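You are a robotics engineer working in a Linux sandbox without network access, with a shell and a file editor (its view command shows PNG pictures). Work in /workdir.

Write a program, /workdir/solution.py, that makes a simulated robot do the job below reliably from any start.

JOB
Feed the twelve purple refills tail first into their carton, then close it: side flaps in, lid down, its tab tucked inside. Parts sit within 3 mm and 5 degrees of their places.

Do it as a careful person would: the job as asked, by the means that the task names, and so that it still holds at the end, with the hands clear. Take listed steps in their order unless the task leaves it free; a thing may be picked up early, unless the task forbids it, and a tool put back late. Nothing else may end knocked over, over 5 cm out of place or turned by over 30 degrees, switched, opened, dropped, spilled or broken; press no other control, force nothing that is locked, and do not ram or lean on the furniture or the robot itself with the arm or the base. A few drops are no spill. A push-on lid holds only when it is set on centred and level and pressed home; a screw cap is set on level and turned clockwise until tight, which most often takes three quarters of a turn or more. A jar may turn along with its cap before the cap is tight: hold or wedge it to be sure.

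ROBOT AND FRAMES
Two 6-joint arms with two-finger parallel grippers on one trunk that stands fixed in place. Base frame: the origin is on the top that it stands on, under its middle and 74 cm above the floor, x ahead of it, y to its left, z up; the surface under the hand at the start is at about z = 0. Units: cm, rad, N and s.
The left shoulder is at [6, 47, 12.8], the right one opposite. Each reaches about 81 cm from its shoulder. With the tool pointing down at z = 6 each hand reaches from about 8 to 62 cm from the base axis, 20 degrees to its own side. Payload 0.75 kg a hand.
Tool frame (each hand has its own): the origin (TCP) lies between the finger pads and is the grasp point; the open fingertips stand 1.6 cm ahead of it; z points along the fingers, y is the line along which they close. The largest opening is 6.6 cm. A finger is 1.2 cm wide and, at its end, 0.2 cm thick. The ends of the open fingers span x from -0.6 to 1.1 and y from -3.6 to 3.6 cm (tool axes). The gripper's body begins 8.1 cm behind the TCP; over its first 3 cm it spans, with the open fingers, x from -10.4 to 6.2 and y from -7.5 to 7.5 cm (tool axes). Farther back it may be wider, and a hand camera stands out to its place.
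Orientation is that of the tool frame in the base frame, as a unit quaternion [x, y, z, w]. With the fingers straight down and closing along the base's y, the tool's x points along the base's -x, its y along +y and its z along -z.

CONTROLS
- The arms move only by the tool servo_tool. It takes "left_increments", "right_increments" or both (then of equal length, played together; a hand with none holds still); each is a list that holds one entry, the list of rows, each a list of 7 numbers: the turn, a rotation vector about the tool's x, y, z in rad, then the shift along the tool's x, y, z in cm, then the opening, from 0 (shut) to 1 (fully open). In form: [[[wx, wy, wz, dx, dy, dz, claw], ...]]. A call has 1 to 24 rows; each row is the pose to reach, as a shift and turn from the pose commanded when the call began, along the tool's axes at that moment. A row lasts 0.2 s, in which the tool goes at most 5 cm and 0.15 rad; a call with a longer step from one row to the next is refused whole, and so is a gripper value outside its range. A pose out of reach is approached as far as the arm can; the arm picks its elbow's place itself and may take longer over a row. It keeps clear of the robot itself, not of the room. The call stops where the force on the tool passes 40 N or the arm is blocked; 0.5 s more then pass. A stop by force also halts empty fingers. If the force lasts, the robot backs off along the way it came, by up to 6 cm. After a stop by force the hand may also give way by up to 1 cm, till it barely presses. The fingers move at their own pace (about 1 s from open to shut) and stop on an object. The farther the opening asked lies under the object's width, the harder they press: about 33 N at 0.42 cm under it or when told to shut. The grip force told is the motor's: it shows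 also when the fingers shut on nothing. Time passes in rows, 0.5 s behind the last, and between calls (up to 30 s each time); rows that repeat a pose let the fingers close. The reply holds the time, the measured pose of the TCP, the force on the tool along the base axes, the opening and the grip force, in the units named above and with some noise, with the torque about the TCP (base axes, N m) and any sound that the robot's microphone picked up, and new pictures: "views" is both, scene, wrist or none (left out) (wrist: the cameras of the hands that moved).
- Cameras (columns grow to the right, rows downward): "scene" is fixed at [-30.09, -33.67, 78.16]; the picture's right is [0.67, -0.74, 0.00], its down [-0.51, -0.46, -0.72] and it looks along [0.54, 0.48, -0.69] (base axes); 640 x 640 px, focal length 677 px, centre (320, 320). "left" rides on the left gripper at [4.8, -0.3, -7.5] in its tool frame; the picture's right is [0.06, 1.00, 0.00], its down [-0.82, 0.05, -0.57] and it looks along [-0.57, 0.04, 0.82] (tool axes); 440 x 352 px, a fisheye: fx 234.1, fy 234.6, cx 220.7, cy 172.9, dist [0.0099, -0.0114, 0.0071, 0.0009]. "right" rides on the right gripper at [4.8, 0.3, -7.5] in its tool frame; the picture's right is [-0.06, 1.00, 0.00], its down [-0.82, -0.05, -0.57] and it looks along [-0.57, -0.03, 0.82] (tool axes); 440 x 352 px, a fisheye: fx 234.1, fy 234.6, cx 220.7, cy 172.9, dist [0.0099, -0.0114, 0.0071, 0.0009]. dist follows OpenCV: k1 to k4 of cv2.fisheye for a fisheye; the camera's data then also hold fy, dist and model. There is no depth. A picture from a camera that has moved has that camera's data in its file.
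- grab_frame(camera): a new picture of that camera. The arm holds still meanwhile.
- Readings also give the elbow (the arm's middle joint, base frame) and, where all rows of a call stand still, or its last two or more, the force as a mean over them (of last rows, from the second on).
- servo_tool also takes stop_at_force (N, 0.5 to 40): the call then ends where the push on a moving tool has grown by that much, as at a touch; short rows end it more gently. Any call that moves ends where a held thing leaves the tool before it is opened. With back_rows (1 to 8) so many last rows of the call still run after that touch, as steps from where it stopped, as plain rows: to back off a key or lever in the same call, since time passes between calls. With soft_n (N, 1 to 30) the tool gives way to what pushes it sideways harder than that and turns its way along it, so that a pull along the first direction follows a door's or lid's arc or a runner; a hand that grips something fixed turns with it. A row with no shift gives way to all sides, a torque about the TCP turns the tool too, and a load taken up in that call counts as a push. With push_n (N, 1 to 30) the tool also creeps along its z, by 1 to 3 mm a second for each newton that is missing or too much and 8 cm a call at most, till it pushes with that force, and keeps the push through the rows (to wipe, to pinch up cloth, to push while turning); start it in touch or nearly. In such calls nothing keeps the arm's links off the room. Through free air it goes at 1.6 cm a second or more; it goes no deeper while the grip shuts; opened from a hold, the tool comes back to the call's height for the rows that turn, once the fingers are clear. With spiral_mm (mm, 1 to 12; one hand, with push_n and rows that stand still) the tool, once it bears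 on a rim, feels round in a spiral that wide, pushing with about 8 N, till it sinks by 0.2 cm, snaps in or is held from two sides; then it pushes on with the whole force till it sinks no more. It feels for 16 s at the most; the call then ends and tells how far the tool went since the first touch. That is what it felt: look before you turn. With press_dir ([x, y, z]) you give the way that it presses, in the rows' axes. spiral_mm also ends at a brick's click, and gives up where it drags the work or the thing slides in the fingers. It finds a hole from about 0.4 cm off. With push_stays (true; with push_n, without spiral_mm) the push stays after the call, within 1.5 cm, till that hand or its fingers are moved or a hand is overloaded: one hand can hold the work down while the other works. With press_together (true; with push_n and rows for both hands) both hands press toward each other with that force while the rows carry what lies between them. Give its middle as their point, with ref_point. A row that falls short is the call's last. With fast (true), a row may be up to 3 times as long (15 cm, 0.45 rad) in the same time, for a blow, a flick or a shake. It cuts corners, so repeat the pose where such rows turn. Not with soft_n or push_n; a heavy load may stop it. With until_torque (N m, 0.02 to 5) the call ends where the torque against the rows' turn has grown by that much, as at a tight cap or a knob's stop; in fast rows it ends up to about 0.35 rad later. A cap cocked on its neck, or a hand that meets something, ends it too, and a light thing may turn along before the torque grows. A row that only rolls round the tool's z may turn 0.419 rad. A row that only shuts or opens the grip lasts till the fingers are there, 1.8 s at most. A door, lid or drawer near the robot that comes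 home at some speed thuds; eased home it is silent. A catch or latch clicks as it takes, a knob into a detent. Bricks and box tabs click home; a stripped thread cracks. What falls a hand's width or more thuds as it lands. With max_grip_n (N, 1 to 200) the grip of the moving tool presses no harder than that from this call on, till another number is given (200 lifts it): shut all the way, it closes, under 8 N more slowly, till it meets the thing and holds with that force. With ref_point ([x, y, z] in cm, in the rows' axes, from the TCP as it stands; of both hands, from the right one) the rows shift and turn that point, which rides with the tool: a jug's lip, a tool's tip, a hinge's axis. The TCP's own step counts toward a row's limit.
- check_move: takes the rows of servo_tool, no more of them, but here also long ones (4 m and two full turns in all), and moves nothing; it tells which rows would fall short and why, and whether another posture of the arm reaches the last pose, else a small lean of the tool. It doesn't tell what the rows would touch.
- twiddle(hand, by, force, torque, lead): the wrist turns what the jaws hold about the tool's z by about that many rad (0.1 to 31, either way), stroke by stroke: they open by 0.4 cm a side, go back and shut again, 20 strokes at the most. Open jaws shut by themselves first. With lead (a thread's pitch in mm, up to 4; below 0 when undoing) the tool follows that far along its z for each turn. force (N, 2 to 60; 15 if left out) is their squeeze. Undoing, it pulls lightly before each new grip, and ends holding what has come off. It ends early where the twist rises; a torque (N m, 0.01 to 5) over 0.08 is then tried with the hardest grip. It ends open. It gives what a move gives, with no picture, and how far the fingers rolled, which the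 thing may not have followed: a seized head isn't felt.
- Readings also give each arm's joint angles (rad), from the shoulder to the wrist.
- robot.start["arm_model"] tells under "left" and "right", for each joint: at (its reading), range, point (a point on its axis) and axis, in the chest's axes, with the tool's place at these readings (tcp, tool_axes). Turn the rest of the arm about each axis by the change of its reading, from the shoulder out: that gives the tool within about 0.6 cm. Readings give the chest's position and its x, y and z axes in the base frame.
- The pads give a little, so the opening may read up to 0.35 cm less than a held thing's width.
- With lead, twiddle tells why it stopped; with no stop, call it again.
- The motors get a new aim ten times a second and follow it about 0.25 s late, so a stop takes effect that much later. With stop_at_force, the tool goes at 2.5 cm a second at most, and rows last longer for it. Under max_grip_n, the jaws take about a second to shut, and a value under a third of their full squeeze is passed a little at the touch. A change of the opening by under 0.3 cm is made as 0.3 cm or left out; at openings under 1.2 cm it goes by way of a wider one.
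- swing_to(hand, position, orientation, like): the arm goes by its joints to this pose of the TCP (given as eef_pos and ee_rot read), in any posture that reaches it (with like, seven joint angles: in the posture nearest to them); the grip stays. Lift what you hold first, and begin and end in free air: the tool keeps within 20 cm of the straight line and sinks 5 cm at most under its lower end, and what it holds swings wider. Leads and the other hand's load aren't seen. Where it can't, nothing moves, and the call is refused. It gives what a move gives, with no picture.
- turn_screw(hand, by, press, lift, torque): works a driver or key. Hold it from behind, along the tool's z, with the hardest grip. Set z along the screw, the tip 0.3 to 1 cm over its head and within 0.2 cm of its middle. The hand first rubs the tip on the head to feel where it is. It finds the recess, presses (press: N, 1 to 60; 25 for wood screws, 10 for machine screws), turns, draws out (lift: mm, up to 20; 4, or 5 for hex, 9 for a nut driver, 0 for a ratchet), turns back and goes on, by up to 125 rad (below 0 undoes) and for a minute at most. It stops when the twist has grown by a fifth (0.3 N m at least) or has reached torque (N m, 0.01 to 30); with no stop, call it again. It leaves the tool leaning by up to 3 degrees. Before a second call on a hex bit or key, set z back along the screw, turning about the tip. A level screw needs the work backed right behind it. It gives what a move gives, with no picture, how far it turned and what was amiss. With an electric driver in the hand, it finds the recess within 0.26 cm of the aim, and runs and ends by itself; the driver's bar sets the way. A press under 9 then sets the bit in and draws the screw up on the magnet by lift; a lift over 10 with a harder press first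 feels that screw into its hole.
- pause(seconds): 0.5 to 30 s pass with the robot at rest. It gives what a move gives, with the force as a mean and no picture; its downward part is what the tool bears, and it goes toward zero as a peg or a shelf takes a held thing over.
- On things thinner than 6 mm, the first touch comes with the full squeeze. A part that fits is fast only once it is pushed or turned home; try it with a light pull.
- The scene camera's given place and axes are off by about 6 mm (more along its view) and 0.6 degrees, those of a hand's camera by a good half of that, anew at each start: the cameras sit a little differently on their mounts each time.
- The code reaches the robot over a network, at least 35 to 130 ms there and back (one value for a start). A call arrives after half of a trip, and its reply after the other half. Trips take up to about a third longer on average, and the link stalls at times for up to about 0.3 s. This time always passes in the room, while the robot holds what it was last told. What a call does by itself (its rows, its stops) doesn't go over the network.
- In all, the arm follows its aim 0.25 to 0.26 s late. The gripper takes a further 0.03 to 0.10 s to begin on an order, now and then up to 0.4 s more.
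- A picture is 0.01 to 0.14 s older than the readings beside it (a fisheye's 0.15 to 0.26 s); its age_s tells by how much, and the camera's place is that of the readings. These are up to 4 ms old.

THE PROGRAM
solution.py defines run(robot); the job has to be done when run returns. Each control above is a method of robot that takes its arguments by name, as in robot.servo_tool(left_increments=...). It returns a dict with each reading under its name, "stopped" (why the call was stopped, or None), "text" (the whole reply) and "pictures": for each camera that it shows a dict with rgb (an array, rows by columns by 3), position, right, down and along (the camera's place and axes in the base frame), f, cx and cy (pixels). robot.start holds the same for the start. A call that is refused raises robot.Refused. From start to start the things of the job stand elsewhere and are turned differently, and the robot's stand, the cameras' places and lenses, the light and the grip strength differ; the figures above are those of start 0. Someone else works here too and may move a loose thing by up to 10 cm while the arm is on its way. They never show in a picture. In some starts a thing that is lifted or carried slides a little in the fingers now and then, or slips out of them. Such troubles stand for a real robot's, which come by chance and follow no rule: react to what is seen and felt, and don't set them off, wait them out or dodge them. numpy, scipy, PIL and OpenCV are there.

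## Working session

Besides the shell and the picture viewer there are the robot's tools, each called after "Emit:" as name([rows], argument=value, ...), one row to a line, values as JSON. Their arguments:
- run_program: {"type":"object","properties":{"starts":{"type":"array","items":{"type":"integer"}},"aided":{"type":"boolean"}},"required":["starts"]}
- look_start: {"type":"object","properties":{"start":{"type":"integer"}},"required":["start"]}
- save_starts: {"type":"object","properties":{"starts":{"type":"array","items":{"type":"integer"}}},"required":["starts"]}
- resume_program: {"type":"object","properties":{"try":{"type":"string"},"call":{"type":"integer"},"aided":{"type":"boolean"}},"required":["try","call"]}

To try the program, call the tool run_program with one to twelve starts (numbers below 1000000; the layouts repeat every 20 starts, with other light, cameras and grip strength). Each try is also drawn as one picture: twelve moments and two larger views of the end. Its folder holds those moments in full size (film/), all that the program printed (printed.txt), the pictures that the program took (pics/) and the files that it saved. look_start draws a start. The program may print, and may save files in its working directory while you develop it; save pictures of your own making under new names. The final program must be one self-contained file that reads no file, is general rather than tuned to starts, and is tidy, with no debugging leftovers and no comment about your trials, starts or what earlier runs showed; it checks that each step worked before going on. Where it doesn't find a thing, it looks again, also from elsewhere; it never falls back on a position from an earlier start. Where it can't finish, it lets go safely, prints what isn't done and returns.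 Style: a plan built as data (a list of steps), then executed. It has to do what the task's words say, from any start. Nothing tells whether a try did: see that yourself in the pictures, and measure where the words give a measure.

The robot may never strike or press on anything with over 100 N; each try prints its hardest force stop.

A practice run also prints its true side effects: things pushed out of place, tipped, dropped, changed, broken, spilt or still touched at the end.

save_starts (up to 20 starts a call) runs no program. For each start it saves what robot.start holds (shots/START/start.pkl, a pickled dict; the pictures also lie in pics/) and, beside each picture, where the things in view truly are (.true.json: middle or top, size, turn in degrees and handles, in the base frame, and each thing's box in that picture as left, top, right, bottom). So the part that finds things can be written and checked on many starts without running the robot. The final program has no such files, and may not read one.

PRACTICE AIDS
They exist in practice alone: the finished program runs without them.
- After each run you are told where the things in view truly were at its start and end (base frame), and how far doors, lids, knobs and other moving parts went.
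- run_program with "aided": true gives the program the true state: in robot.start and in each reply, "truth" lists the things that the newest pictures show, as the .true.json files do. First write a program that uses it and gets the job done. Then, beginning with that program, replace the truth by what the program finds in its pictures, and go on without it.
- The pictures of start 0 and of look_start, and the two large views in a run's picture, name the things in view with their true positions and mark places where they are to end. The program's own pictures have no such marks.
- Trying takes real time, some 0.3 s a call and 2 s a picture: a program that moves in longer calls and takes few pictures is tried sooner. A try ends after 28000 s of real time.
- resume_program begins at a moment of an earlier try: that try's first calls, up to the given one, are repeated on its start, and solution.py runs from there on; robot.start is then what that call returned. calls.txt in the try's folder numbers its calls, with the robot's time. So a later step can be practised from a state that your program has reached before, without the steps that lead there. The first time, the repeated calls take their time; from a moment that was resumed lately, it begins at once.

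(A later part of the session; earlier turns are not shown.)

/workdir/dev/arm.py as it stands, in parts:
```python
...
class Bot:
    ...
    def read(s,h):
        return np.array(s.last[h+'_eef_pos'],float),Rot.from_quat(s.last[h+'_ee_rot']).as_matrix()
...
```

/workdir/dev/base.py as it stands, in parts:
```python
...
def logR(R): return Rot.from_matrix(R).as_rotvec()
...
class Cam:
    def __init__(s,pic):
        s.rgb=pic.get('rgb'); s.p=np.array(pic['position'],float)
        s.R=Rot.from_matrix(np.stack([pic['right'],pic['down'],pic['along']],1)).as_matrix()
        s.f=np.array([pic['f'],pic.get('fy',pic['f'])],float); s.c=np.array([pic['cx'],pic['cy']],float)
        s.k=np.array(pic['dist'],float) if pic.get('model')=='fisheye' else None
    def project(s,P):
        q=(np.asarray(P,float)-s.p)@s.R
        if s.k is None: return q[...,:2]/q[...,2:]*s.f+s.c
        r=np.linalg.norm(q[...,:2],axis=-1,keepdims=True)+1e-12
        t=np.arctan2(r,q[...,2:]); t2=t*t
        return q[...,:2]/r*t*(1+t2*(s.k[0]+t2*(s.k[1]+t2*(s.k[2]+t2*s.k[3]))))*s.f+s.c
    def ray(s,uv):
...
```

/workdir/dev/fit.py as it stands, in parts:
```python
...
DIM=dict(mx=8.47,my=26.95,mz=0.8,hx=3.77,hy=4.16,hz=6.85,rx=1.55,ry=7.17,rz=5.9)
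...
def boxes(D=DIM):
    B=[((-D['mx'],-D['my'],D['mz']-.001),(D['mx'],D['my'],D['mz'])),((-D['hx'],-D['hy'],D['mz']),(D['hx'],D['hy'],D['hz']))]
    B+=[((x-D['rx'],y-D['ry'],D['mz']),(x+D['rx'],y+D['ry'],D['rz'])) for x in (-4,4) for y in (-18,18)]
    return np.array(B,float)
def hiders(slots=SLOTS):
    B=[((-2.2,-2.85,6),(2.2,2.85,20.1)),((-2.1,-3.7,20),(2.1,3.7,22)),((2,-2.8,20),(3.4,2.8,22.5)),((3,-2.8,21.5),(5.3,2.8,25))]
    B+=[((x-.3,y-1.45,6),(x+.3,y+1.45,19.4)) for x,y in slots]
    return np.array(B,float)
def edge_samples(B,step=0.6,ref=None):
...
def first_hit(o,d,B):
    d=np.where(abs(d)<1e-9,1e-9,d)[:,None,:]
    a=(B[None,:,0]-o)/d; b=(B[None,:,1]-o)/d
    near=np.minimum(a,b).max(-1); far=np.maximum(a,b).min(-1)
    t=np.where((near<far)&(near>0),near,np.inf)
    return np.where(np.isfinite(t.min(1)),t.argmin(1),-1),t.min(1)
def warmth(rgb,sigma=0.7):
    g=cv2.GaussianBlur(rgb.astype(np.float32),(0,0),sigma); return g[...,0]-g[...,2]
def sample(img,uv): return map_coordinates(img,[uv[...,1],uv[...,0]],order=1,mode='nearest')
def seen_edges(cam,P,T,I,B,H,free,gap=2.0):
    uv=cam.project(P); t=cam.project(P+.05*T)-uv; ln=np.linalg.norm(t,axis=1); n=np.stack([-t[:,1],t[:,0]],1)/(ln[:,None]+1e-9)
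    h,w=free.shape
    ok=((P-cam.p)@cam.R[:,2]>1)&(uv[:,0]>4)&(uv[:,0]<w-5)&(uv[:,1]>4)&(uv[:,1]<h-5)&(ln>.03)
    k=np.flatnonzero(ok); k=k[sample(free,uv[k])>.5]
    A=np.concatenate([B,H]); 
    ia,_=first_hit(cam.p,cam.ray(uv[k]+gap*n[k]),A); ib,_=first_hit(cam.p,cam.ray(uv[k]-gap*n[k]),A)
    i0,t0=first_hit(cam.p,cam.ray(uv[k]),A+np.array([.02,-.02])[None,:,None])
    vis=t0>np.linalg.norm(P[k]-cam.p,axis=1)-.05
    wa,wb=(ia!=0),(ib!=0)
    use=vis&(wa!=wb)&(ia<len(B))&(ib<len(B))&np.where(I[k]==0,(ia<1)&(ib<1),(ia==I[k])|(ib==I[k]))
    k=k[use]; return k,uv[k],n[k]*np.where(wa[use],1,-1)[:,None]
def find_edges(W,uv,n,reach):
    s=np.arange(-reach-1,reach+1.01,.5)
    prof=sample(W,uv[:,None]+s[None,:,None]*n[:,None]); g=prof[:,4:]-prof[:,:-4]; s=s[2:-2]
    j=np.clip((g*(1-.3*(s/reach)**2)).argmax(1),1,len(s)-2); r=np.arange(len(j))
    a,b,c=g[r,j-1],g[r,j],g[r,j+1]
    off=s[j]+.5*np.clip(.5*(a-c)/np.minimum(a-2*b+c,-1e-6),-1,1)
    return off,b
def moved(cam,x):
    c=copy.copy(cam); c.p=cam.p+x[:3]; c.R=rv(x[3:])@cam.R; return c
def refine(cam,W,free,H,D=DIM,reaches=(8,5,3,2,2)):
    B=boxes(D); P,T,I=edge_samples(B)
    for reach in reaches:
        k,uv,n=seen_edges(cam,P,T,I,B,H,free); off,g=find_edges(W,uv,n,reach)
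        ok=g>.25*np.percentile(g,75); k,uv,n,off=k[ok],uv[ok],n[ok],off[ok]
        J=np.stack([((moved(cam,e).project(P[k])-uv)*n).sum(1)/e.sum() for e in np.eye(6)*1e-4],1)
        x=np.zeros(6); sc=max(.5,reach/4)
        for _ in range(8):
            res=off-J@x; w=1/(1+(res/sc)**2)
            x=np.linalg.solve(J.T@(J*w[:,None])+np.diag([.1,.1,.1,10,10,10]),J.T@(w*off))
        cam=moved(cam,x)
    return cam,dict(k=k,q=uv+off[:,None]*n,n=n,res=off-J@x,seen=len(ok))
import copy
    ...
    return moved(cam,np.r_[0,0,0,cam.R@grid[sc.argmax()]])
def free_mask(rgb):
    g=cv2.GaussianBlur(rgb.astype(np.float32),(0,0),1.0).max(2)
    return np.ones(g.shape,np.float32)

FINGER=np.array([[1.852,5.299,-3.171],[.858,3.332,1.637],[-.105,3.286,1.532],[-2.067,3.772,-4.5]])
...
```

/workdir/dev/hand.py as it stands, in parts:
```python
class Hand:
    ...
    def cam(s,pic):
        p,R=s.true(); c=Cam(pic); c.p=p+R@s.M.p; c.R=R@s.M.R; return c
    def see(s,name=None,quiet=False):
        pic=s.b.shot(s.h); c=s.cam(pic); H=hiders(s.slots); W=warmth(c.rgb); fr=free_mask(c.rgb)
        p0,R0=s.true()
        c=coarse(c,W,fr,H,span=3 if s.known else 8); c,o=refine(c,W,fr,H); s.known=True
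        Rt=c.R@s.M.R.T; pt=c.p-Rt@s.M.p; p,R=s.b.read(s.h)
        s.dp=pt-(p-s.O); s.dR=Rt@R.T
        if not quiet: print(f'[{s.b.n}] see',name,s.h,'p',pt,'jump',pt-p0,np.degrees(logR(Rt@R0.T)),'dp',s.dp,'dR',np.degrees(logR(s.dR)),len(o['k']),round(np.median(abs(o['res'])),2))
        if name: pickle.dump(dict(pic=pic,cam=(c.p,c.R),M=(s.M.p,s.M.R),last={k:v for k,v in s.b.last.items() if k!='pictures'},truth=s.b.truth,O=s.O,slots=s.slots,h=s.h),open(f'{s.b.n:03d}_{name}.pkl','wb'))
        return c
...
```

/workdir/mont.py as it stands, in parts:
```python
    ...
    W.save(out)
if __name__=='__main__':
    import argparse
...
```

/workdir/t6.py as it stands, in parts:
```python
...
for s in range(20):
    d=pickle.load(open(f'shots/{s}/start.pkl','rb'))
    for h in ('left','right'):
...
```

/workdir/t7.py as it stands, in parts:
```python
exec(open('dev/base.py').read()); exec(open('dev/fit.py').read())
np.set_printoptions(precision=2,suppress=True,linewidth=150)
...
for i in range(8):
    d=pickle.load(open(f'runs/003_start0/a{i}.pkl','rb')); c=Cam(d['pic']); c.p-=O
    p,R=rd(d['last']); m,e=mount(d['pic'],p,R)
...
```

```bash
cd /workdir; R=runs/004_start0; ls $R/pics | grep png | tr '\n' ' '; cat > show.py <<'E'
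import sys,glob
exec(open('dev/base.py').read())
def overlay(f,scale=2,crop=(110,0,330,352),gain=.65):
    d=pickle.load(open(f,'rb')); c=Cam(d['pic']); c.p,c.R=d['cam']
    im=cv2.resize((255*(c.rgb/255)**gain).astype(np.uint8),None,fx=scale,fy=scale,interpolation=cv2.INTER_CUBIC)
    for u in c.project(np.array([[a*2.05,b*2.7,20.1] for a in (-1,1) for b in (-1,1)])): cv2.circle(im,tuple(int((v+.5)*scale) for v in u),2,(0,255,0),-1)
    im=im[int(crop[1]*scale):int(crop[3]*scale),int(crop[0]*scale):int(crop[2]*scale)].copy()
    cv2.putText(im,f.split('/')[-1][:-4],(3,14),0,.5,(255,255,0),1); return im
def grid(ims,cols,out='v/a.png'):
    ims=ims+[ims[0]*0]*(-len(ims)%cols)
    cv2.imwrite(out,np.vstack([np.hstack(ims[i:i+cols]) for i in range(0,len(ims),cols)])[...,::-1])
if __name__=='__main__':
    import argparse
    a=argparse.ArgumentParser(); a.add_argument('f',nargs='+'); a.add_argument('-c',type=int,default=4); a.add_argument('-s',type=float,default=2); a.add_argument('-k',type=int,nargs=4,default=(110,0,330,352)); a=a.parse_args()
    grid([overlay(f,a.s,a.k) for f in a.f],a.c)
E
python3 show.py $R/{026,033,038,045,064,066,102,128}*.pkl
```

```text
000_left.png 000_right.png 000_scene.png 005_left.png 012_left.png 017_left.png 023_left.png 030_left.png 033_left.png 039_left.png 045_left.png 046_scene.png 049_left.png 053_left.png 056_left.png 058_left.png 062_left.png 065_left.png 069_left.png 072_left.png 074_left.png 077_left.png 085_left.png 091_left.png 097_left.png 104_left.png 106_left.png 113_left.png 119_left.png 120_scene.png 123_left.png 127_left.png 130_left.png 133_left.png 137_left.png 140_left.png 143_left.png 146_left.png 148_left.png 
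```

View /workdir/v/a.png

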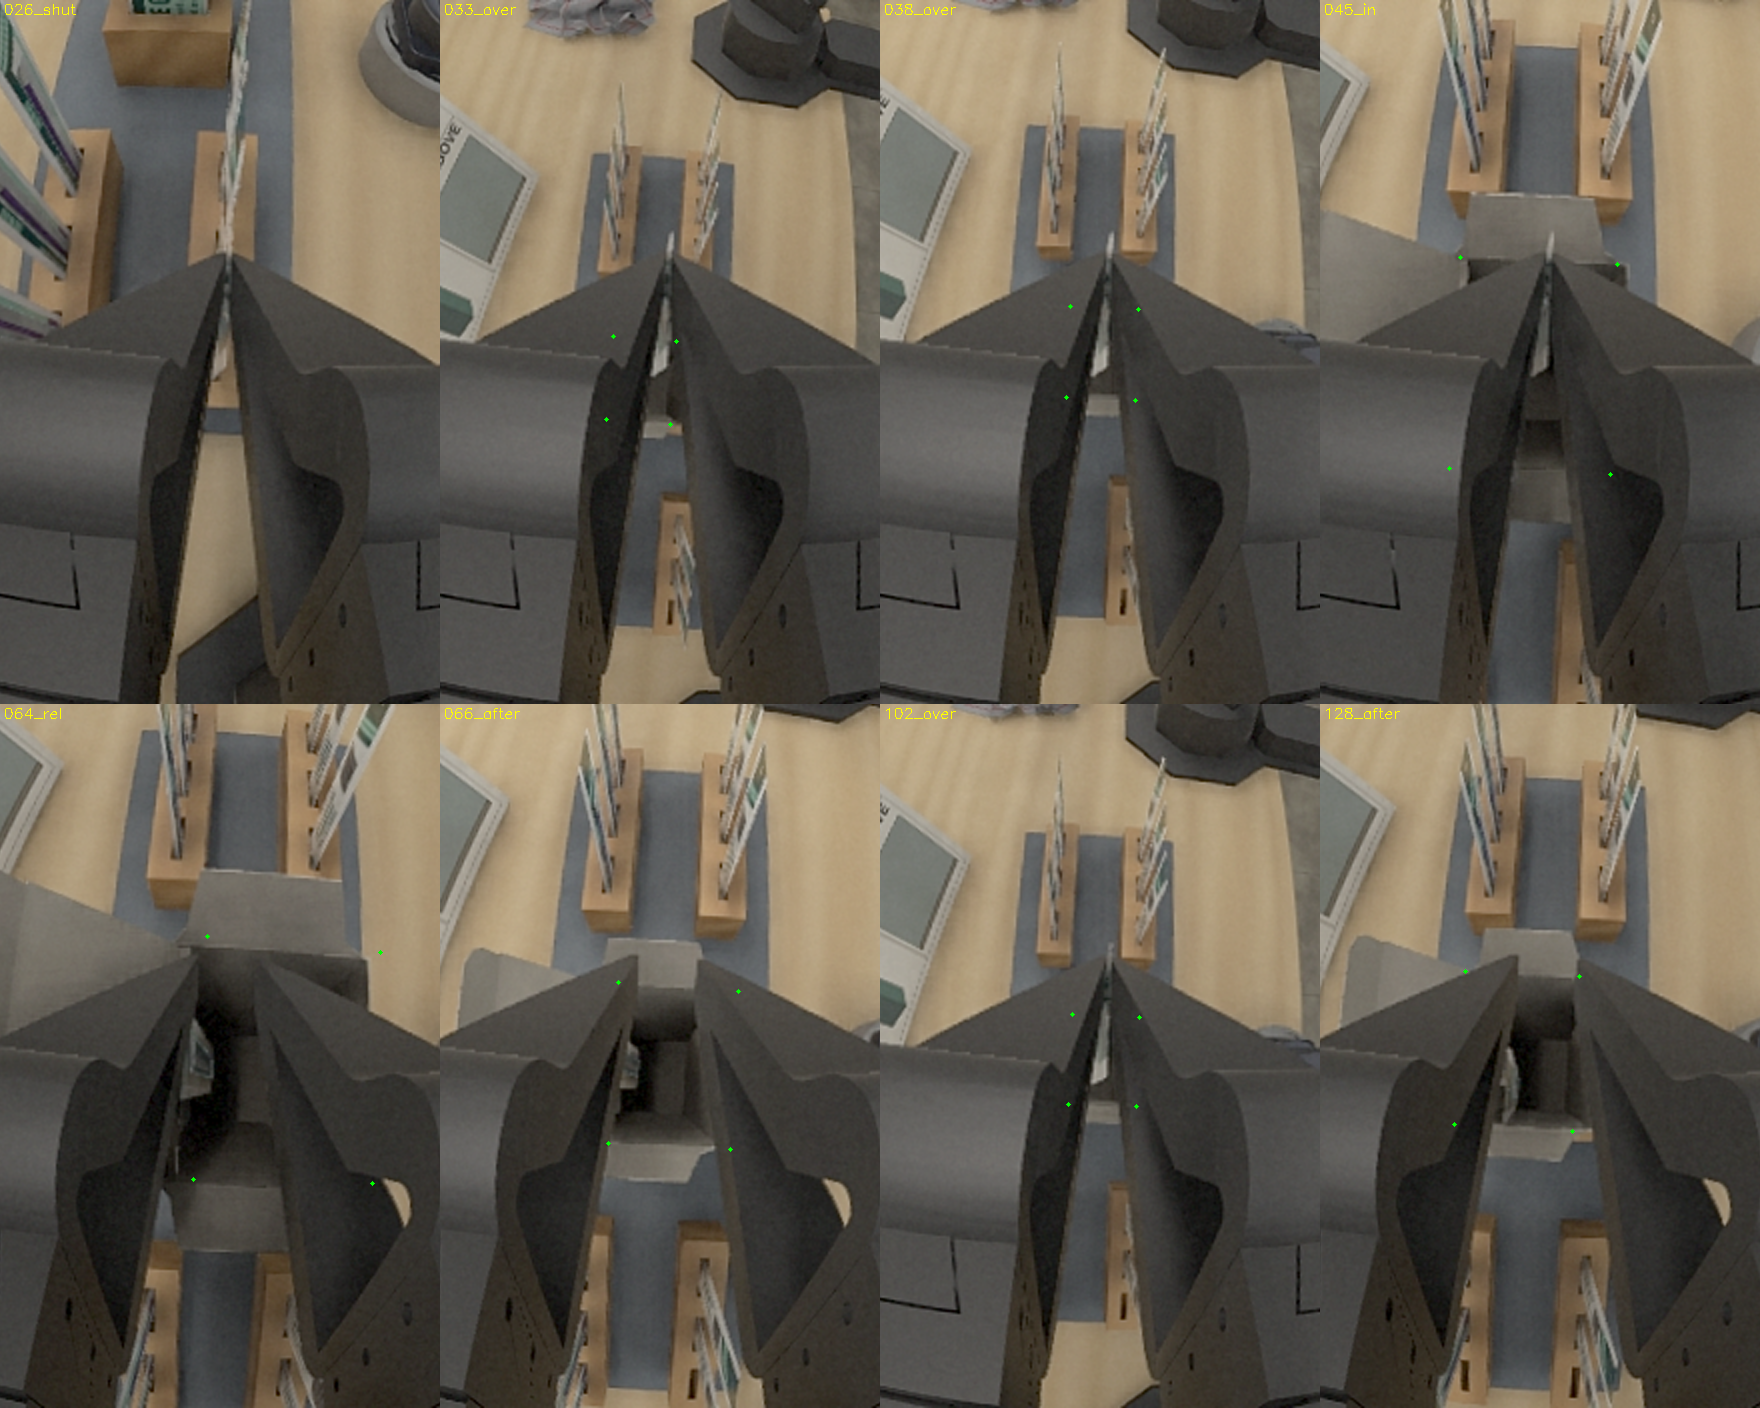

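```bash
cd /workdir; python3 - <<'E'
s=open('dev/fit.py').read()
s=s.replace('''def free_mask(rgb):
    g=cv2.GaussianBlur(rgb.astype(np.float32),(0,0),1.0).max(2)
    return np.ones(g.shape,np.float32)
''','''def free_mask(rgb,M=None,width=6.6):
    free=np.ones(rgb.shape[:2],np.uint8)
    if M is None: return free.astype(np.float32)
    h,w=free.shape
    for m in (1,-1):
        V=(FINGER-[0,(6.6-width)/2,0])*[1,m,1]
        uv=M.project(np.array([V[0],(V[0]+V[1])/2,V[1],V[2],V[3],V[3]+.45*(V[3]-V[2])]))
        side=w+50 if m==1 else -50
        poly=np.vstack([[side,uv[0,1]-12],uv[0]-[0,10],uv[1:],[uv[-1,0],h+50],[side,h+50]])
        cv2.fillPoly(free,[np.round(poly).astype(np.int32)],0)
    return cv2.erode(free,np.ones((9,9),np.uint8)).astype(np.float32)
''')
s=s.replace("def refine(cam,W,free,H,D=DIM,reaches=(8,5,3,2,2)):\n","def refine(cam,W,free,H,D=DIM,reaches=(8,5,3,2,2),prior=None,sig=(3,3,3,10,10,10)):\n    prior=prior or cam; Pm=np.diag(1/np.r_[sig[:3],np.radians(sig[3:])]**2)\n")
s=s.replace("x=np.linalg.solve(J.T@(J*w[:,None])+np.diag([.1,.1,.1,10,10,10]),J.T@(w*off))","x=np.linalg.solve(J.T@(J*w[:,None])+Pm,J.T@(w*off)-Pm@np.r_[cam.p-prior.p,logR(cam.R@prior.R.T)])")
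s=s.replace("res=off-J@x,seen=len(ok))","res=off-J@x,seen=len(ok),info=J.T@(J*w[:,None]))")
open('dev/fit.py','w').write(s)
s=open('dev/hand.py').read()
s=s.replace("fr=free_mask(c.rgb)","fr=free_mask(c.rgb,s.M,s.b.last[s.h+'_grip_width'])")
open('dev/hand.py','w').write(s)
E
cat > t8.py <<'E'
import glob,sys
exec(open('dev/base.py').read()); exec(open('dev/fit.py').read())
np.set_printoptions(precision=2,suppress=True,linewidth=170)
for f in sorted(glob.glob('runs/004_start0/*.pkl')):
    d=pickle.load(open(f,'rb')); h=d['h']; c=Cam(d['pic']); c.p,c.R=d['cam']; M=Cam(d['pic']); M.p,M.R=d['M']
    p,R=np.array(d['last'][h+'_eef_pos'])-d['O'],Rot.from_quat(d['last'][h+'_ee_rot']).as_matrix()
    W=warmth(c.rgb); fr=free_mask(c.rgb,M,d['last'][h+'_grip_width'])
    c,o=refine(c,W,fr,hiders(d['slots']))
    Rt=c.R@M.R.T; pt=c.p-Rt@M.p
    sd=np.sqrt(np.diag(np.linalg.inv(o['info'])))*.3
    print(f[-13:-4],p,'dp',pt-p,'dR',np.degrees(logR(Rt@R.T)),len(o['k']),round(np.median(abs(o['res'])),2),sd[:3])
E
python3 t8.py
```

```text
t0/004_ov [ 0.01 19.94 29.5 ] dp [ 0.4  -0.   -0.73] dR [ 2.84 -4.46 -1.77] 372 0.13 [0.04 0.05 0.02]
0/010_pre [-4.37 22.97 22.58] dp [ 0.23  0.07 -0.91] dR [ 2.72 -4.48 -2.04] 267 0.11 [0.03 0.04 0.03]
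0/015_pre [-4.26 22.88 23.  ] dp [ 0.21  0.06 -0.88] dR [ 2.55 -4.55 -1.86] 268 0.1 [0.03 0.04 0.03]
t0/020_at [-4.25 22.84 19.95] dp [ 0.06  0.11 -0.96] dR [ 2.99 -4.67 -2.37] 244 0.12 [0.03 0.03 0.02]
/026_shut [-4.   22.99 19.89] dp [ 0.04  0.1  -0.88] dR [ 2.92 -4.64 -2.43] 185 0.09 [0.03 0.04 0.03]
t0/028_up [-4.   23.02 26.48] dp [ 0.27  0.02 -0.86] dR [ 2.79 -4.51 -1.37] 236 0.11 [0.04 0.05 0.04]
/033_over [-0.3   0.52 41.58] dp [-0.81 -0.62 -0.53] dR [ 1.18 -5.8   0.01] 271 0.22 [0.1  0.16 0.04]
/038_over [ 0.6   1.35 39.29] dp [ 0.62 -0.5  -0.71] dR [ 1.19 -3.85 -0.36] 271 0.13 [0.09 0.11 0.03]
t0/042_in [-0.75  1.41 23.48] dp [-0.07 -0.44 -0.61] dR [ 1.27 -4.65 -2.68] 191 0.11 [0.06 0.12 0.06]
t0/045_in [ 0.09 -0.18 23.31] dp [-0.25 -0.27 -0.68] dR [ 1.15 -4.9  -2.57] 188 0.12 [0.06 0.17 0.07]
t0/048_in [ 0.21 -0.48 23.18] dp [-0.3  -0.49 -0.57] dR [ 1.39 -5.   -2.58] 197 0.19 [0.06 0.09 0.05]
t0/050_in [ 0.33 -0.93 23.22] dp [-0.31 -0.51 -0.56] dR [ 1.58 -5.04 -2.56] 202 0.11 [0.05 0.07 0.04]
t0/053_in [ 0.33 -0.34 23.24] dp [-0.35 -0.29 -0.67] dR [ 1.17 -5.16 -2.64] 194 0.15 [0.06 0.12 0.06]
t0/056_in [ 1.75 -0.36 23.51] dp [ 0.04 -0.25 -0.7 ] dR [ 1.38 -4.14 -2.54] 204 0.2 [0.04 0.07 0.05]
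t0/059_in [ 2.16 -0.5  23.49] dp [-0.05 -0.42 -0.59] dR [ 1.66 -4.37 -2.56] 203 0.11 [0.04 0.23 0.11]
t0/062_in [ 1.44 -0.23 21.8 ] dp [-0.35 -0.2  -0.71] dR [ 0.98 -4.96 -2.79] 118 0.21 [0.06 0.23 0.14]
0/064_rel [ 1.39 -0.22 21.77] dp [ 0.18 -0.26 -0.62] dR [ 1.33 -3.66 -2.73] 194 0.28 [0.04 0.09 0.04]
066_after [-0.02  0.08 27.19] dp [ 0.75 -0.43 -0.69] dR [ 1.35 -3.09 -2.02] 334 0.32 [0.05 0.05 0.02]
0/073_pre [ 3.19 23.44 22.51] dp [ 0.08  0.17 -1.08] dR [ 3.69 -3.31 -2.23] 233 0.11 [0.03 0.04 0.03]
0/078_pre [ 4.02 22.84 23.01] dp [-0.04  0.15 -1.11] dR [ 3.81 -3.42 -2.31] 256 0.12 [0.03 0.04 0.03]
t0/083_at [ 4.02 22.97 20.06] dp [-0.17  0.16 -1.16] dR [ 3.77 -3.27 -2.76] 236 0.14 [0.03 0.04 0.03]
/089_shut [ 4.03 22.78 20.21] dp [-0.22  0.16 -1.1 ] dR [ 3.91 -3.37 -2.72] 200 0.12 [0.03 0.04 0.03]
t0/091_up [ 4.29 22.65 27.08] dp [ 0.06  0.09 -1.06] dR [ 3.98 -3.37 -1.72] 257 0.12 [0.04 0.05 0.04]
/097_over [-0.09  0.33 41.84] dp [-0.86 -0.54 -0.58] dR [ 1.07 -5.81  0.01] 260 0.25 [0.1  0.16 0.03]
/102_over [ 0.84  1.25 39.59] dp [ 0.59 -0.51 -0.67] dR [ 1.29 -3.89 -0.36] 271 0.18 [0.09 0.11 0.03]
t0/106_in [-1.3   1.11 23.99] dp [-0.69 -0.39 -0.57] dR [ 1.3  -6.05 -2.46] 239 0.24 [0.04 0.08 0.05]
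t0/109_in [-0.56  0.82 23.37] dp [-0.21 -0.31 -0.68] dR [ 1.29 -4.9  -2.51] 194 0.17 [0.07 0.15 0.07]
t0/112_in [-1.81  0.72 23.59] dp [-0.58 -0.42 -0.56] dR [ 1.18 -5.8  -2.51] 260 0.21 [0.04 0.08 0.05]
t0/115_in [ 0.39  2.03 23.25] dp [ 0.34 -0.33 -0.76] dR [ 1.33 -3.53 -2.46] 116 0.3 [0.08 0.21 0.14]
t0/118_in [-0.08  2.57 23.52] dp [-0.1  -0.44 -0.54] dR [ 1.53 -4.64 -2.61] 173 0.13 [0.07 0.1  0.04]
t0/121_in [ 1.28  2.47 23.34] dp [ 0.14 -0.41 -0.68] dR [ 1.59 -3.87 -2.52] 90 0.16 [0.07 0.14 0.03]
t0/124_in [ 1.23  2.3  23.31] dp [ 0.29 -0.35 -0.63] dR [ 1.5  -4.08 -3.01] 93 0.17 [0.07 0.13 0.03]
0/126_rel [ 1.14  2.24 23.36] dp [ 0.43 -0.45 -0.71] dR [ 1.48 -3.04 -2.55] 165 0.33 [0.05 0.07 0.05]
128_after [-0.28  0.67 27.7 ] dp [-0.91 -0.42 -0.62] dR [ 1.34 -6.51 -2.02] 328 0.24 [0.05 0.05 0.02]
```

```bash
cd /workdir; cat > t9.py <<'E'
import glob,sys
exec(open('dev/base.py').read()); exec(open('dev/fit.py').read())
np.set_printoptions(precision=2,suppress=True,linewidth=170)
ims=[]
for n in ('033','066','128'):
    f=glob.glob(f'runs/004_start0/{n}*.pkl')[0]
    d=pickle.load(open(f,'rb')); h=d['h']; c=Cam(d['pic']); c.p,c.R=d['cam']; M=Cam(d['pic']); M.p,M.R=d['M']
    p,R=np.array(d['last'][h+'_eef_pos'])-d['O'],Rot.from_quat(d['last'][h+'_ee_rot']).as_matrix()
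    W=warmth(c.rgb); fr=free_mask(c.rgb,M,d['last'][h+'_grip_width'])
    for it in range(6):
        c,o=refine(c,W,fr,hiders(d['slots']))
        Rt=c.R@M.R.T; pt=c.p-Rt@M.p
        print(f[-13:-4],p,'dp',pt-p,'dR',np.degrees(logR(Rt@R.T)),len(o['k']),round(np.median(abs(o['res'])),2))
    S=5; im=cv2.resize(np.clip(W*2+100,0,255).astype(np.uint8),None,fx=S,fy=S,interpolation=cv2.INTER_NEAREST); im=np.dstack([im]*3)
    for q,nn,r in zip(o['q'],o['n'],o['res']):
        a=(q+.5)*S; cv2.line(im,tuple(a.astype(int)),tuple((a+nn*r*25).astype(int)),(255,0,0),1); cv2.circle(im,tuple(a.astype(int)),1,(0,255,0),-1)
    ims.append(im[:1750,800:1400])
cv2.imwrite('v/a.png',np.hstack(ims)[...,::-1])
E
python3 t9.py
```

```text
/033_over [-0.3   0.52 41.58] dp [-0.81 -0.62 -0.53] dR [ 1.18 -5.8   0.01] 271 0.22
/033_over [-0.3   0.52 41.58] dp [-0.81 -0.62 -0.53] dR [ 1.18 -5.8   0.01] 271 0.22
/033_over [-0.3   0.52 41.58] dp [-0.82 -0.62 -0.53] dR [ 1.18 -5.8   0.01] 271 0.21
/033_over [-0.3   0.52 41.58] dp [-0.82 -0.62 -0.53] dR [ 1.18 -5.8   0.01] 271 0.21
/033_over [-0.3   0.52 41.58] dp [-0.82 -0.62 -0.53] dR [ 1.18 -5.8   0.01] 271 0.21
/033_over [-0.3   0.52 41.58] dp [-0.82 -0.62 -0.53] dR [ 1.18 -5.8   0.01] 271 0.21
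066_after [-0.02  0.08 27.19] dp [ 0.75 -0.43 -0.69] dR [ 1.35 -3.09 -2.02] 334 0.32
066_after [-0.02  0.08 27.19] dp [ 0.75 -0.43 -0.69] dR [ 1.35 -3.08 -2.02] 334 0.32
066_after [-0.02  0.08 27.19] dp [ 0.75 -0.43 -0.69] dR [ 1.35 -3.08 -2.02] 334 0.32
066_after [-0.02  0.08 27.19] dp [ 0.75 -0.43 -0.69] dR [ 1.35 -3.08 -2.02] 334 0.32
066_after [-0.02  0.08 27.19] dp [ 0.75 -0.43 -0.69] dR [ 1.35 -3.08 -2.02] 334 0.32
066_after [-0.02  0.08 27.19] dp [ 0.75 -0.43 -0.69] dR [ 1.35 -3.08 -2.02] 334 0.32
128_after [-0.28  0.67 27.7 ] dp [-0.91 -0.42 -0.62] dR [ 1.34 -6.51 -2.02] 328 0.24
128_after [-0.28  0.67 27.7 ] dp [-0.91 -0.42 -0.62] dR [ 1.34 -6.51 -2.02] 328 0.24
128_after [-0.28  0.67 27.7 ] dp [-0.91 -0.42 -0.62] dR [ 1.34 -6.51 -2.02] 328 0.24
128_after [-0.28  0.67 27.7 ] dp [-0.91 -0.42 -0.62] dR [ 1.34 -6.51 -2.02] 328 0.24
128_after [-0.28  0.67 27.7 ] dp [-0.91 -0.42 -0.62] dR [ 1.34 -6.51 -2.02] 328 0.24
128_after [-0.28  0.67 27.7 ] dp [-0.91 -0.42 -0.62] dR [ 1.34 -6.51 -2.02] 328 0.24
```

View /workdir/v/a.png

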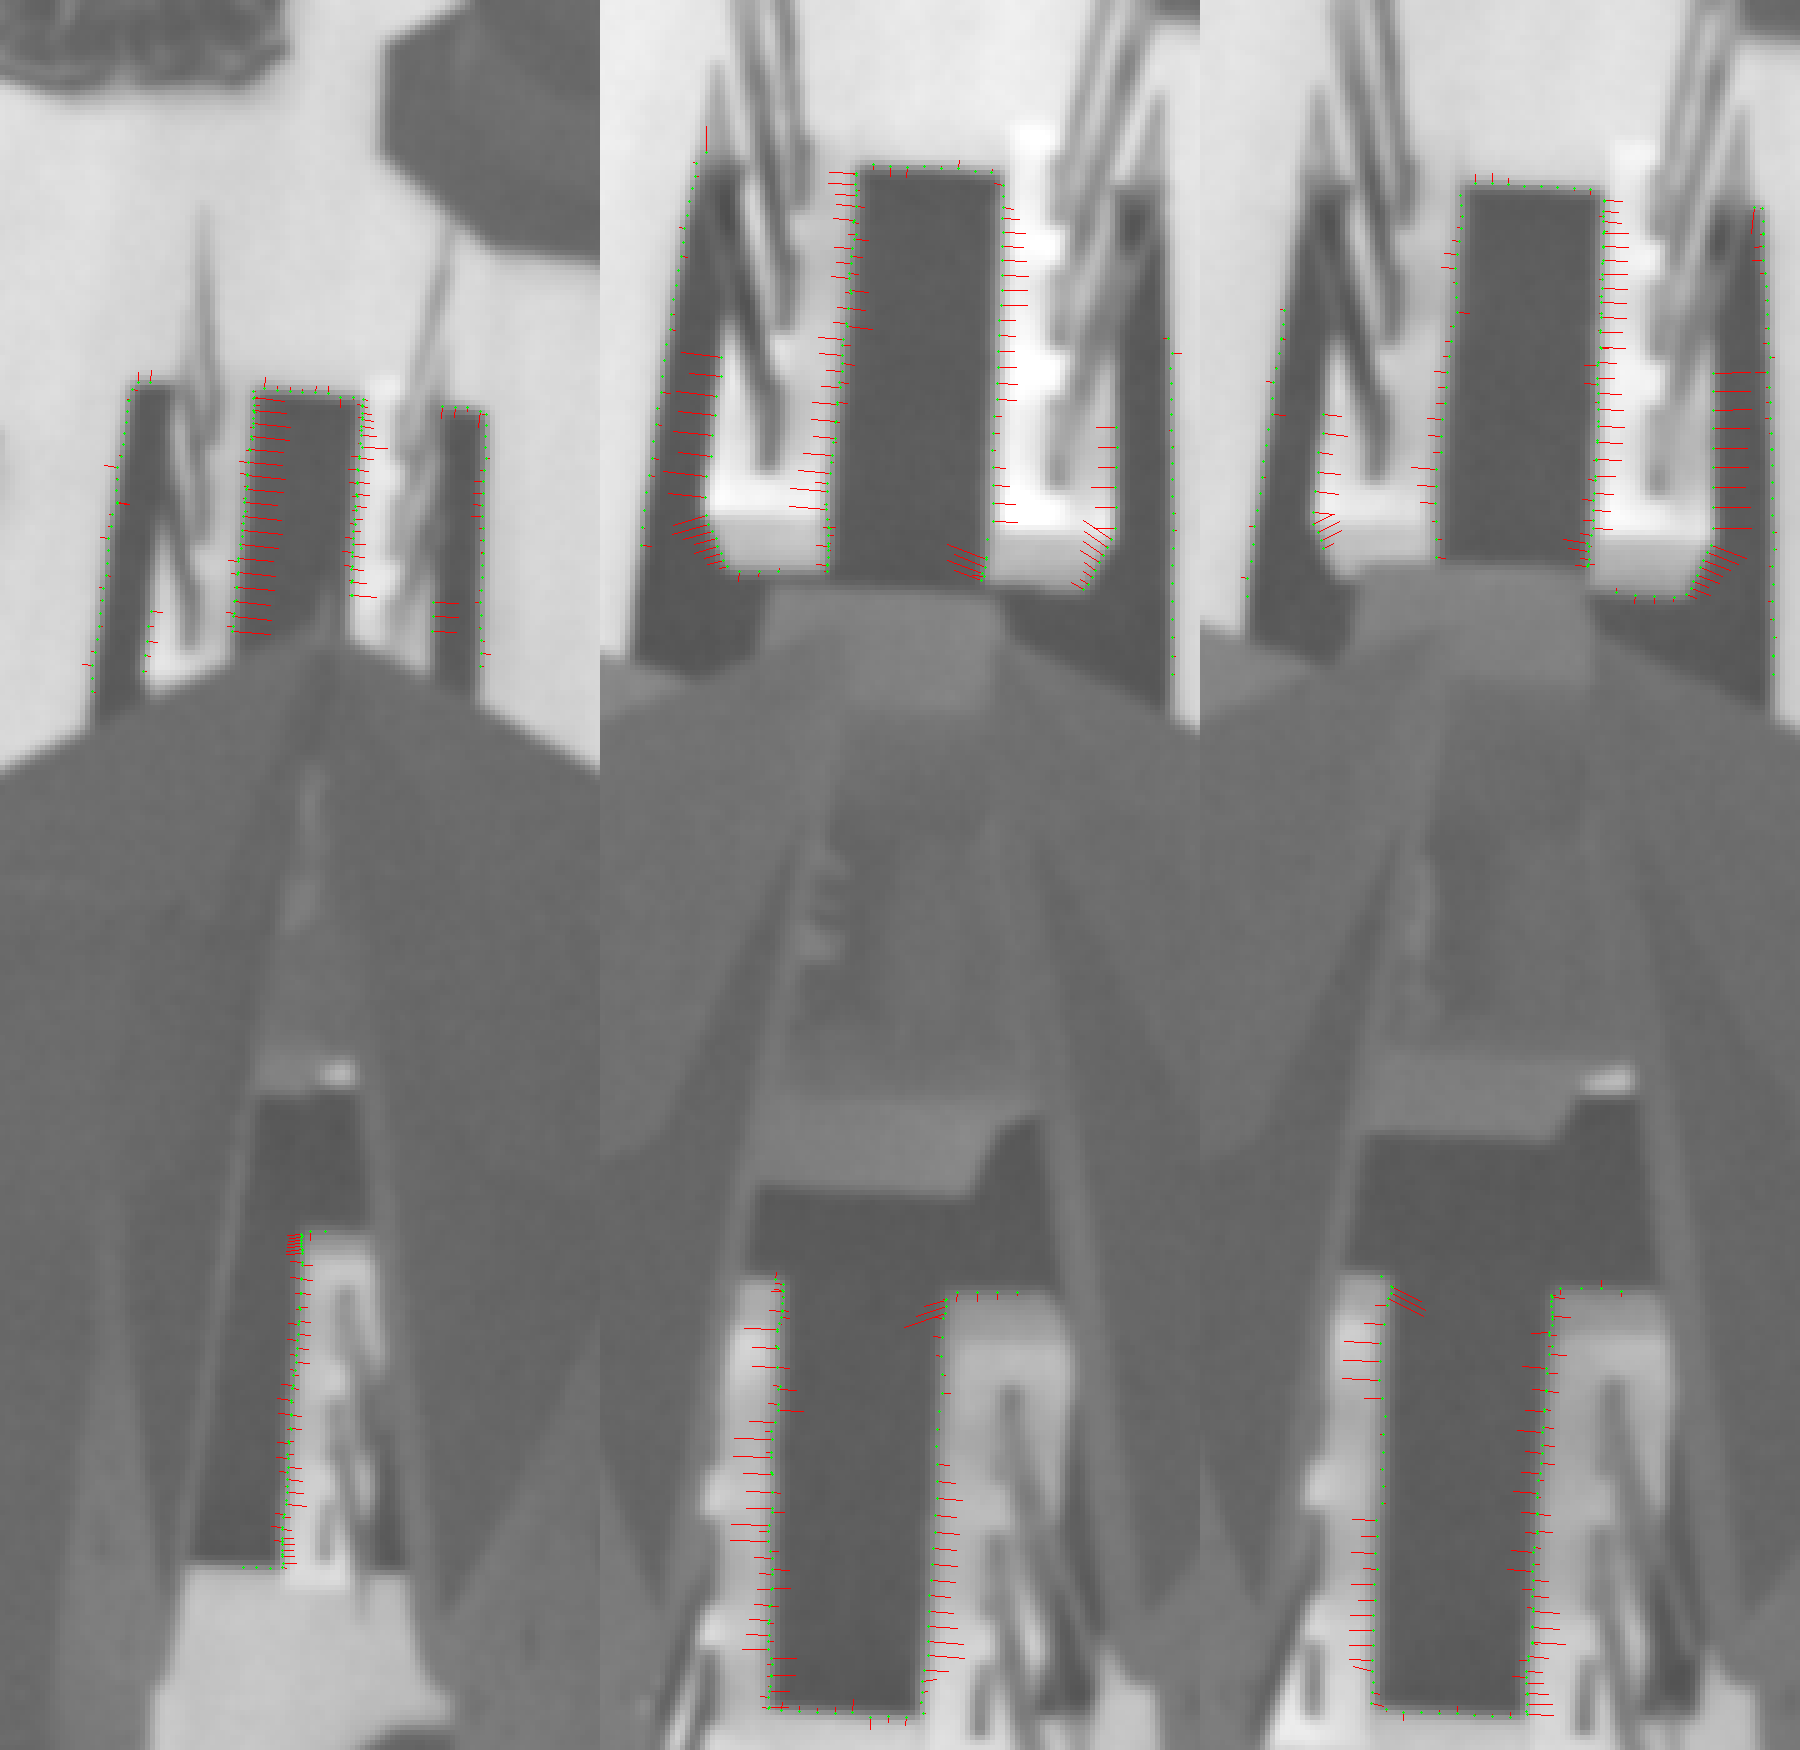

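```bash
cd /workdir; python3 - <<'E'
s=open('dev/fit.py').read()
a=s.index('def seen_edges'); b=s.index('def find_edges')
s=s[:a]+'''def seen_edges(cam,P,T,I,B,H,free,gap=2.5):
    lo,hi=B[I,0],B[I,1]
    facing=((P<=lo+1e-6)&(cam.p<lo))|((P>=hi-1e-6)&(cam.p>hi))
    outline=np.where(I==0,P[:,2]>=hi[:,2]-1e-6,facing.sum(1)==1)
    uv=cam.project(P); t=cam.project(P+.05*T)-uv; ln=np.linalg.norm(t,axis=1); n=np.stack([-t[:,1],t[:,0]],1)/(ln[:,None]+1e-9)
    h,w=free.shape
    ok=outline&((P-cam.p)@cam.R[:,2]>1)&(uv[:,0]>4)&(uv[:,0]<w-5)&(uv[:,1]>4)&(uv[:,1]<h-5)&(ln>.03)
    k=np.flatnonzero(ok); k=k[sample(free,uv[k])>.5]
    A=np.concatenate([B,H]); 
    ia,ta=first_hit(cam.p,cam.ray(uv[k]+gap*n[k]),A); ib,tb=first_hit(cam.p,cam.ray(uv[k]-gap*n[k]),A)
    wa=ia!=0
    use=(wa!=(ib!=0))&(np.where(wa,ia,ib)==np.where(I[k]==0,-1,I[k]))
    # the face inside the edge has to be wide enough to show
    sg=np.where(wa,1,-1)[:,None]; t=np.where(wa,ta,tb); t=np.where(np.isfinite(t),t,0)
    Q=cam.p+cam.ray(uv[k]+WIDE*sg*n[k])*first_hit(cam.p,cam.ray(uv[k]+WIDE*sg*n[k]),B)[1].clip(0,999)[:,None]
    use&=(I[k]==0)|((abs(Q-P[k])*facing[k]).sum(1)<.01)
    return k[use],uv[k][use],(n[k]*sg)[use]
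WIDE=2.0
'''+s[b:]
open('dev/fit.py','w').write(s)
E
python3 t8.py
```

```text
t0/004_ov [ 0.01 19.94 29.5 ] dp [ 0.38 -0.02 -0.76] dR [ 2.87 -4.52 -1.79] 246 0.16 [0.05 0.05 0.03]
0/010_pre [-4.37 22.97 22.58] dp [ 0.23  0.06 -0.92] dR [ 2.74 -4.47 -2.04] 182 0.15 [0.03 0.05 0.03]
0/015_pre [-4.26 22.88 23.  ] dp [ 0.22  0.05 -0.88] dR [ 2.6  -4.55 -1.87] 182 0.18 [0.04 0.05 0.03]
t0/020_at [-4.25 22.84 19.95] dp [ 0.07  0.1  -0.97] dR [ 3.   -4.62 -2.37] 171 0.19 [0.03 0.04 0.03]
/026_shut [-4.   22.99 19.89] dp [ 0.03  0.07 -0.86] dR [ 3.   -4.65 -2.41] 123 0.11 [0.04 0.05 0.04]
t0/028_up [-4.   23.02 26.48] dp [ 0.28 -0.01 -0.85] dR [ 2.87 -4.48 -1.37] 154 0.14 [0.05 0.06 0.05]
/033_over [-0.3   0.52 41.58] dp [-0.1  -0.56 -0.56] dR [ 1.11 -4.79  0.02] 75 0.07 [0.19 0.21 0.05]
/038_over [ 0.6   1.35 39.29] dp [ 0.14 -0.54 -0.71] dR [ 1.25 -4.58 -0.39] 135 0.21 [0.14 0.13 0.04]
t0/042_in [-0.75  1.41 23.48] dp [-0.07 -0.43 -0.61] dR [ 1.27 -4.66 -2.68] 127 0.14 [0.07 0.14 0.08]
t0/045_in [ 0.09 -0.18 23.31] dp [-0.26 -0.36 -0.68] dR [ 1.26 -4.91 -2.58] 130 0.21 [0.07 0.24 0.1 ]
t0/048_in [ 0.21 -0.48 23.18] dp [-0.28 -0.48 -0.61] dR [ 1.34 -4.95 -2.57] 138 0.26 [0.06 0.1  0.06]
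t0/050_in [ 0.33 -0.93 23.22] dp [-0.31 -0.49 -0.6 ] dR [ 1.52 -5.02 -2.56] 142 0.16 [0.06 0.09 0.05]
t0/053_in [ 0.33 -0.34 23.24] dp [-0.33 -0.32 -0.7 ] dR [ 1.16 -5.08 -2.63] 135 0.2 [0.07 0.13 0.07]
t0/056_in [ 1.75 -0.36 23.51] dp [-0.35  0.07 -0.91] dR [ 0.75 -5.   -2.4 ] 76 0.12 [0.07 0.29 0.15]
t0/059_in [ 2.16 -0.5  23.49] dp [-0.38 -0.08 -0.85] dR [ 0.94 -5.01 -2.34] 70 0.1 [0.08 0.32 0.17]
t0/062_in [ 1.44 -0.23 21.8 ] dp [-0.44 -0.26 -0.64] dR [ 1.13 -5.21 -2.83] 73 0.09 [0.07 0.19 0.11]
0/064_rel [ 1.39 -0.22 21.77] dp [-0.39 -0.33 -0.6 ] dR [ 1.44 -5.17 -2.74] 102 0.12 [0.07 0.11 0.06]
066_after [-0.02  0.08 27.19] dp [-0.13 -0.46 -0.68] dR [ 1.41 -4.97 -2.06] 187 0.31 [0.08 0.05 0.02]
0/073_pre [ 3.19 23.44 22.51] dp [ 0.08  0.16 -1.08] dR [ 3.73 -3.33 -2.26] 162 0.13 [0.04 0.05 0.03]
0/078_pre [ 4.02 22.84 23.01] dp [-0.05  0.14 -1.12] dR [ 3.84 -3.43 -2.33] 176 0.16 [0.04 0.05 0.03]
t0/083_at [ 4.02 22.97 20.06] dp [-0.17  0.15 -1.17] dR [ 3.78 -3.28 -2.76] 165 0.22 [0.03 0.04 0.03]
/089_shut [ 4.03 22.78 20.21] dp [-0.21  0.15 -1.1 ] dR [ 3.94 -3.36 -2.74] 136 0.14 [0.03 0.05 0.03]
t0/091_up [ 4.29 22.65 27.08] dp [ 0.09  0.08 -1.07] dR [ 4.01 -3.27 -1.69] 140 0.11 [0.06 0.06 0.05]
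/097_over [-0.09  0.33 41.84] dp [-0.22 -0.46 -0.59] dR [ 0.99 -4.89  0.07] 71 0.07 [0.22 0.21 0.05]
/102_over [ 0.84  1.25 39.59] dp [ 0.09 -0.51 -0.66] dR [ 1.3  -4.63 -0.39] 133 0.19 [0.15 0.13 0.04]
t0/106_in [-1.3   1.11 23.99] dp [-0.06 -0.39 -0.51] dR [ 1.34 -4.67 -2.65] 95 0.07 [0.07 0.11 0.08]
t0/109_in [-0.56  0.82 23.37] dp [-0.24 -0.44 -0.61] dR [ 1.54 -5.01 -2.57] 129 0.25 [0.08 0.23 0.11]
t0/112_in [-1.81  0.72 23.59] dp [-0.09 -0.36 -0.58] dR [ 1.04 -4.61 -2.55] 100 0.12 [0.06 0.09 0.05]
t0/115_in [ 0.39  2.03 23.25] dp [-0.37 -0.33 -0.64] dR [ 1.52 -5.36 -2.55] 117 0.15 [0.09 0.13 0.05]
t0/118_in [-0.08  2.57 23.52] dp [-0.07 -0.49 -0.52] dR [ 1.6  -4.58 -2.62] 109 0.12 [0.08 0.22 0.11]
t0/121_in [ 1.28  2.47 23.34] dp [-0.37 -0.25 -0.7 ] dR [ 1.42 -5.11 -2.52] 49 0.12 [0.11 0.17 0.04]
t0/124_in [ 1.23  2.3  23.31] dp [-0.43 -0.48 -0.51] dR [ 1.85 -5.37 -2.58] 46 0.09 [0.17 0.7  0.51]
0/126_rel [ 1.14  2.24 23.36] dp [-0.3  -0.15 -0.79] dR [ 1.09 -4.9  -2.47] 91 0.18 [0.11 0.09 0.05]
128_after [-0.28  0.67 27.7 ] dp [-0.16 -0.47 -0.62] dR [ 1.38 -4.97 -2.02] 186 0.25 [0.08 0.06 0.02]
```

```bash
cd /workdir; cat > ba.py <<'E'
import sys,glob
exec(open('dev/base.py').read()); exec(open('dev/fit.py').read())
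np.set_printoptions(precision=3,suppress=True,linewidth=170)
Y0={s:.5 for s in range(20)}; Y0.update({6:5.5,16:5.5,7:-4.5,12:-4.5,13:-4.5,14:-4.5})
V=[]
for i in range(8):
    d=pickle.load(open(f'runs/003_start0/a{i}.pkl','rb')); c=pickle.load(open('ba.pkl','rb'))[0][i]; V.append([c,free_mask(c.rgb),hiders(),c.p.copy(),.1])
for f in sorted(sum([glob.glob(g) for g in sys.argv[1:]],[])):
    d=pickle.load(open(f,'rb')); h=d['h']; c=Cam(d['pic']); c.p,c.R=d['cam']; M=Cam(d['pic']); M.p,M.R=d['M']
    fr=free_mask(c.rgb,M,d['last'][h+'_grip_width']); H=hiders(d['slots']); c,o=refine(c,warmth(c.rgb),fr,H); V.append([c,fr,H,c.p.copy(),.1])
NW=len(V)
for s in range(20):
    d=pickle.load(open(f'shots/{s}/start.pkl','rb')); c=pickle.load(open('ba.pkl','rb'))[0][8+s]; V.append([c,free_mask(c.rgb),hiders(),d['pictures']['scene']['position']-np.array([18.8,Y0[s],0]),.5])
D=dict(DIM); D['b']=0.;D['bs']=0.; keys=list(D); N=len(keys)
for it in range(3):
    out=[]
    for c,fr,H,_,_ in V:
        W=warmth(c.rgb); B=boxes(D); P,T,I=edge_samples(B); k,uv,n=seen_edges(c,P,T,I,B,H,fr); off,g=find_edges(W,uv,n,2)
        ok=g>.3*np.percentile(g,75); out.append(dict(k=k[ok],q=(uv+off[:,None]*n)[ok],n=n[ok]))
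    ref=boxes(D)
    def f(x):
        DD={**D,**dict(zip(keys,x[:N]))}; P,_,_=edge_samples(boxes(DD),ref=ref); r=[]
        for i,(v,o) in enumerate(zip(V,out)):
            c=moved(v[0],x[N+6*i:N+6+6*i]); r.append(((c.project(P[o['k']])-o['q'])*o['n']).sum(1)+DD['b' if i<NW else 'bs']); r.append((c.p-v[3])*v[4])
        return np.concatenate(r)
    x=np.r_[[D[k] for k in keys],np.zeros(6*len(V))]
    rows=np.concatenate([np.full(len(o['k'])+3,i) for i,o in enumerate(out)]); pri=np.concatenate([np.r_[np.zeros(len(o['k'])),1,1,1] for o in out])>0
    r0=f(x); J=np.zeros((len(r0),len(x)))
    for j in range(N): e=np.zeros(len(x)); e[j]=1e-4; J[:,j]=(f(x+e)-r0)/1e-4
    for j in range(6):
        e=np.zeros(len(x)); e[N+j::6]=1e-5; J[np.arange(len(r0)),N+6*rows+j]=(f(x+e)-r0)/1e-5
    dx=np.zeros(len(x))
    for _ in range(8):
        w=np.where(pri,4,1/(1+((r0+J@dx)/.4)**2)); dx=-np.linalg.solve(J.T@(J*w[:,None]),J.T@(w*r0))
    x+=dx
    D.update(zip(keys,x[:N]))
    for i,v in enumerate(V): v[0]=moved(v[0],x[N+6*i:N+6+6*i])
    print({k:round(float(v),3) for k,v in D.items()},np.median(abs(f(x))[rows<NW]),np.median(abs(f(x))[rows>=NW]))
print(np.mean([v[0].p-v[3] for v in V[NW:]],0))
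E
python3 ba.py 'runs/004_start0/*.pkl'
```

```text
{'mx': 8.369, 'my': 26.861, 'mz': 0.814, 'hx': 3.837, 'hy': 4.224, 'hz': 6.951, 'rx': 1.627, 'ry': 7.217, 'rz': 5.996, 'b': 0.509, 'bs': 0.656} 0.16339726492056156 0.21130058857323025
{'mx': 8.375, 'my': 26.864, 'mz': 0.835, 'hx': 3.832, 'hy': 4.218, 'hz': 6.974, 'rx': 1.623, 'ry': 7.213, 'rz': 6.02, 'b': 0.478, 'bs': 0.625} 0.15239089396746147 0.11608521171835351
{'mx': 8.372, 'my': 26.863, 'mz': 0.832, 'hx': 3.834, 'hy': 4.219, 'hz': 6.972, 'rx': 1.623, 'ry': 7.214, 'rz': 6.02, 'b': 0.479, 'bs': 0.632} 0.1474964828845699 0.10588452424549538
[ 0.071 -0.026 -0.001]
```

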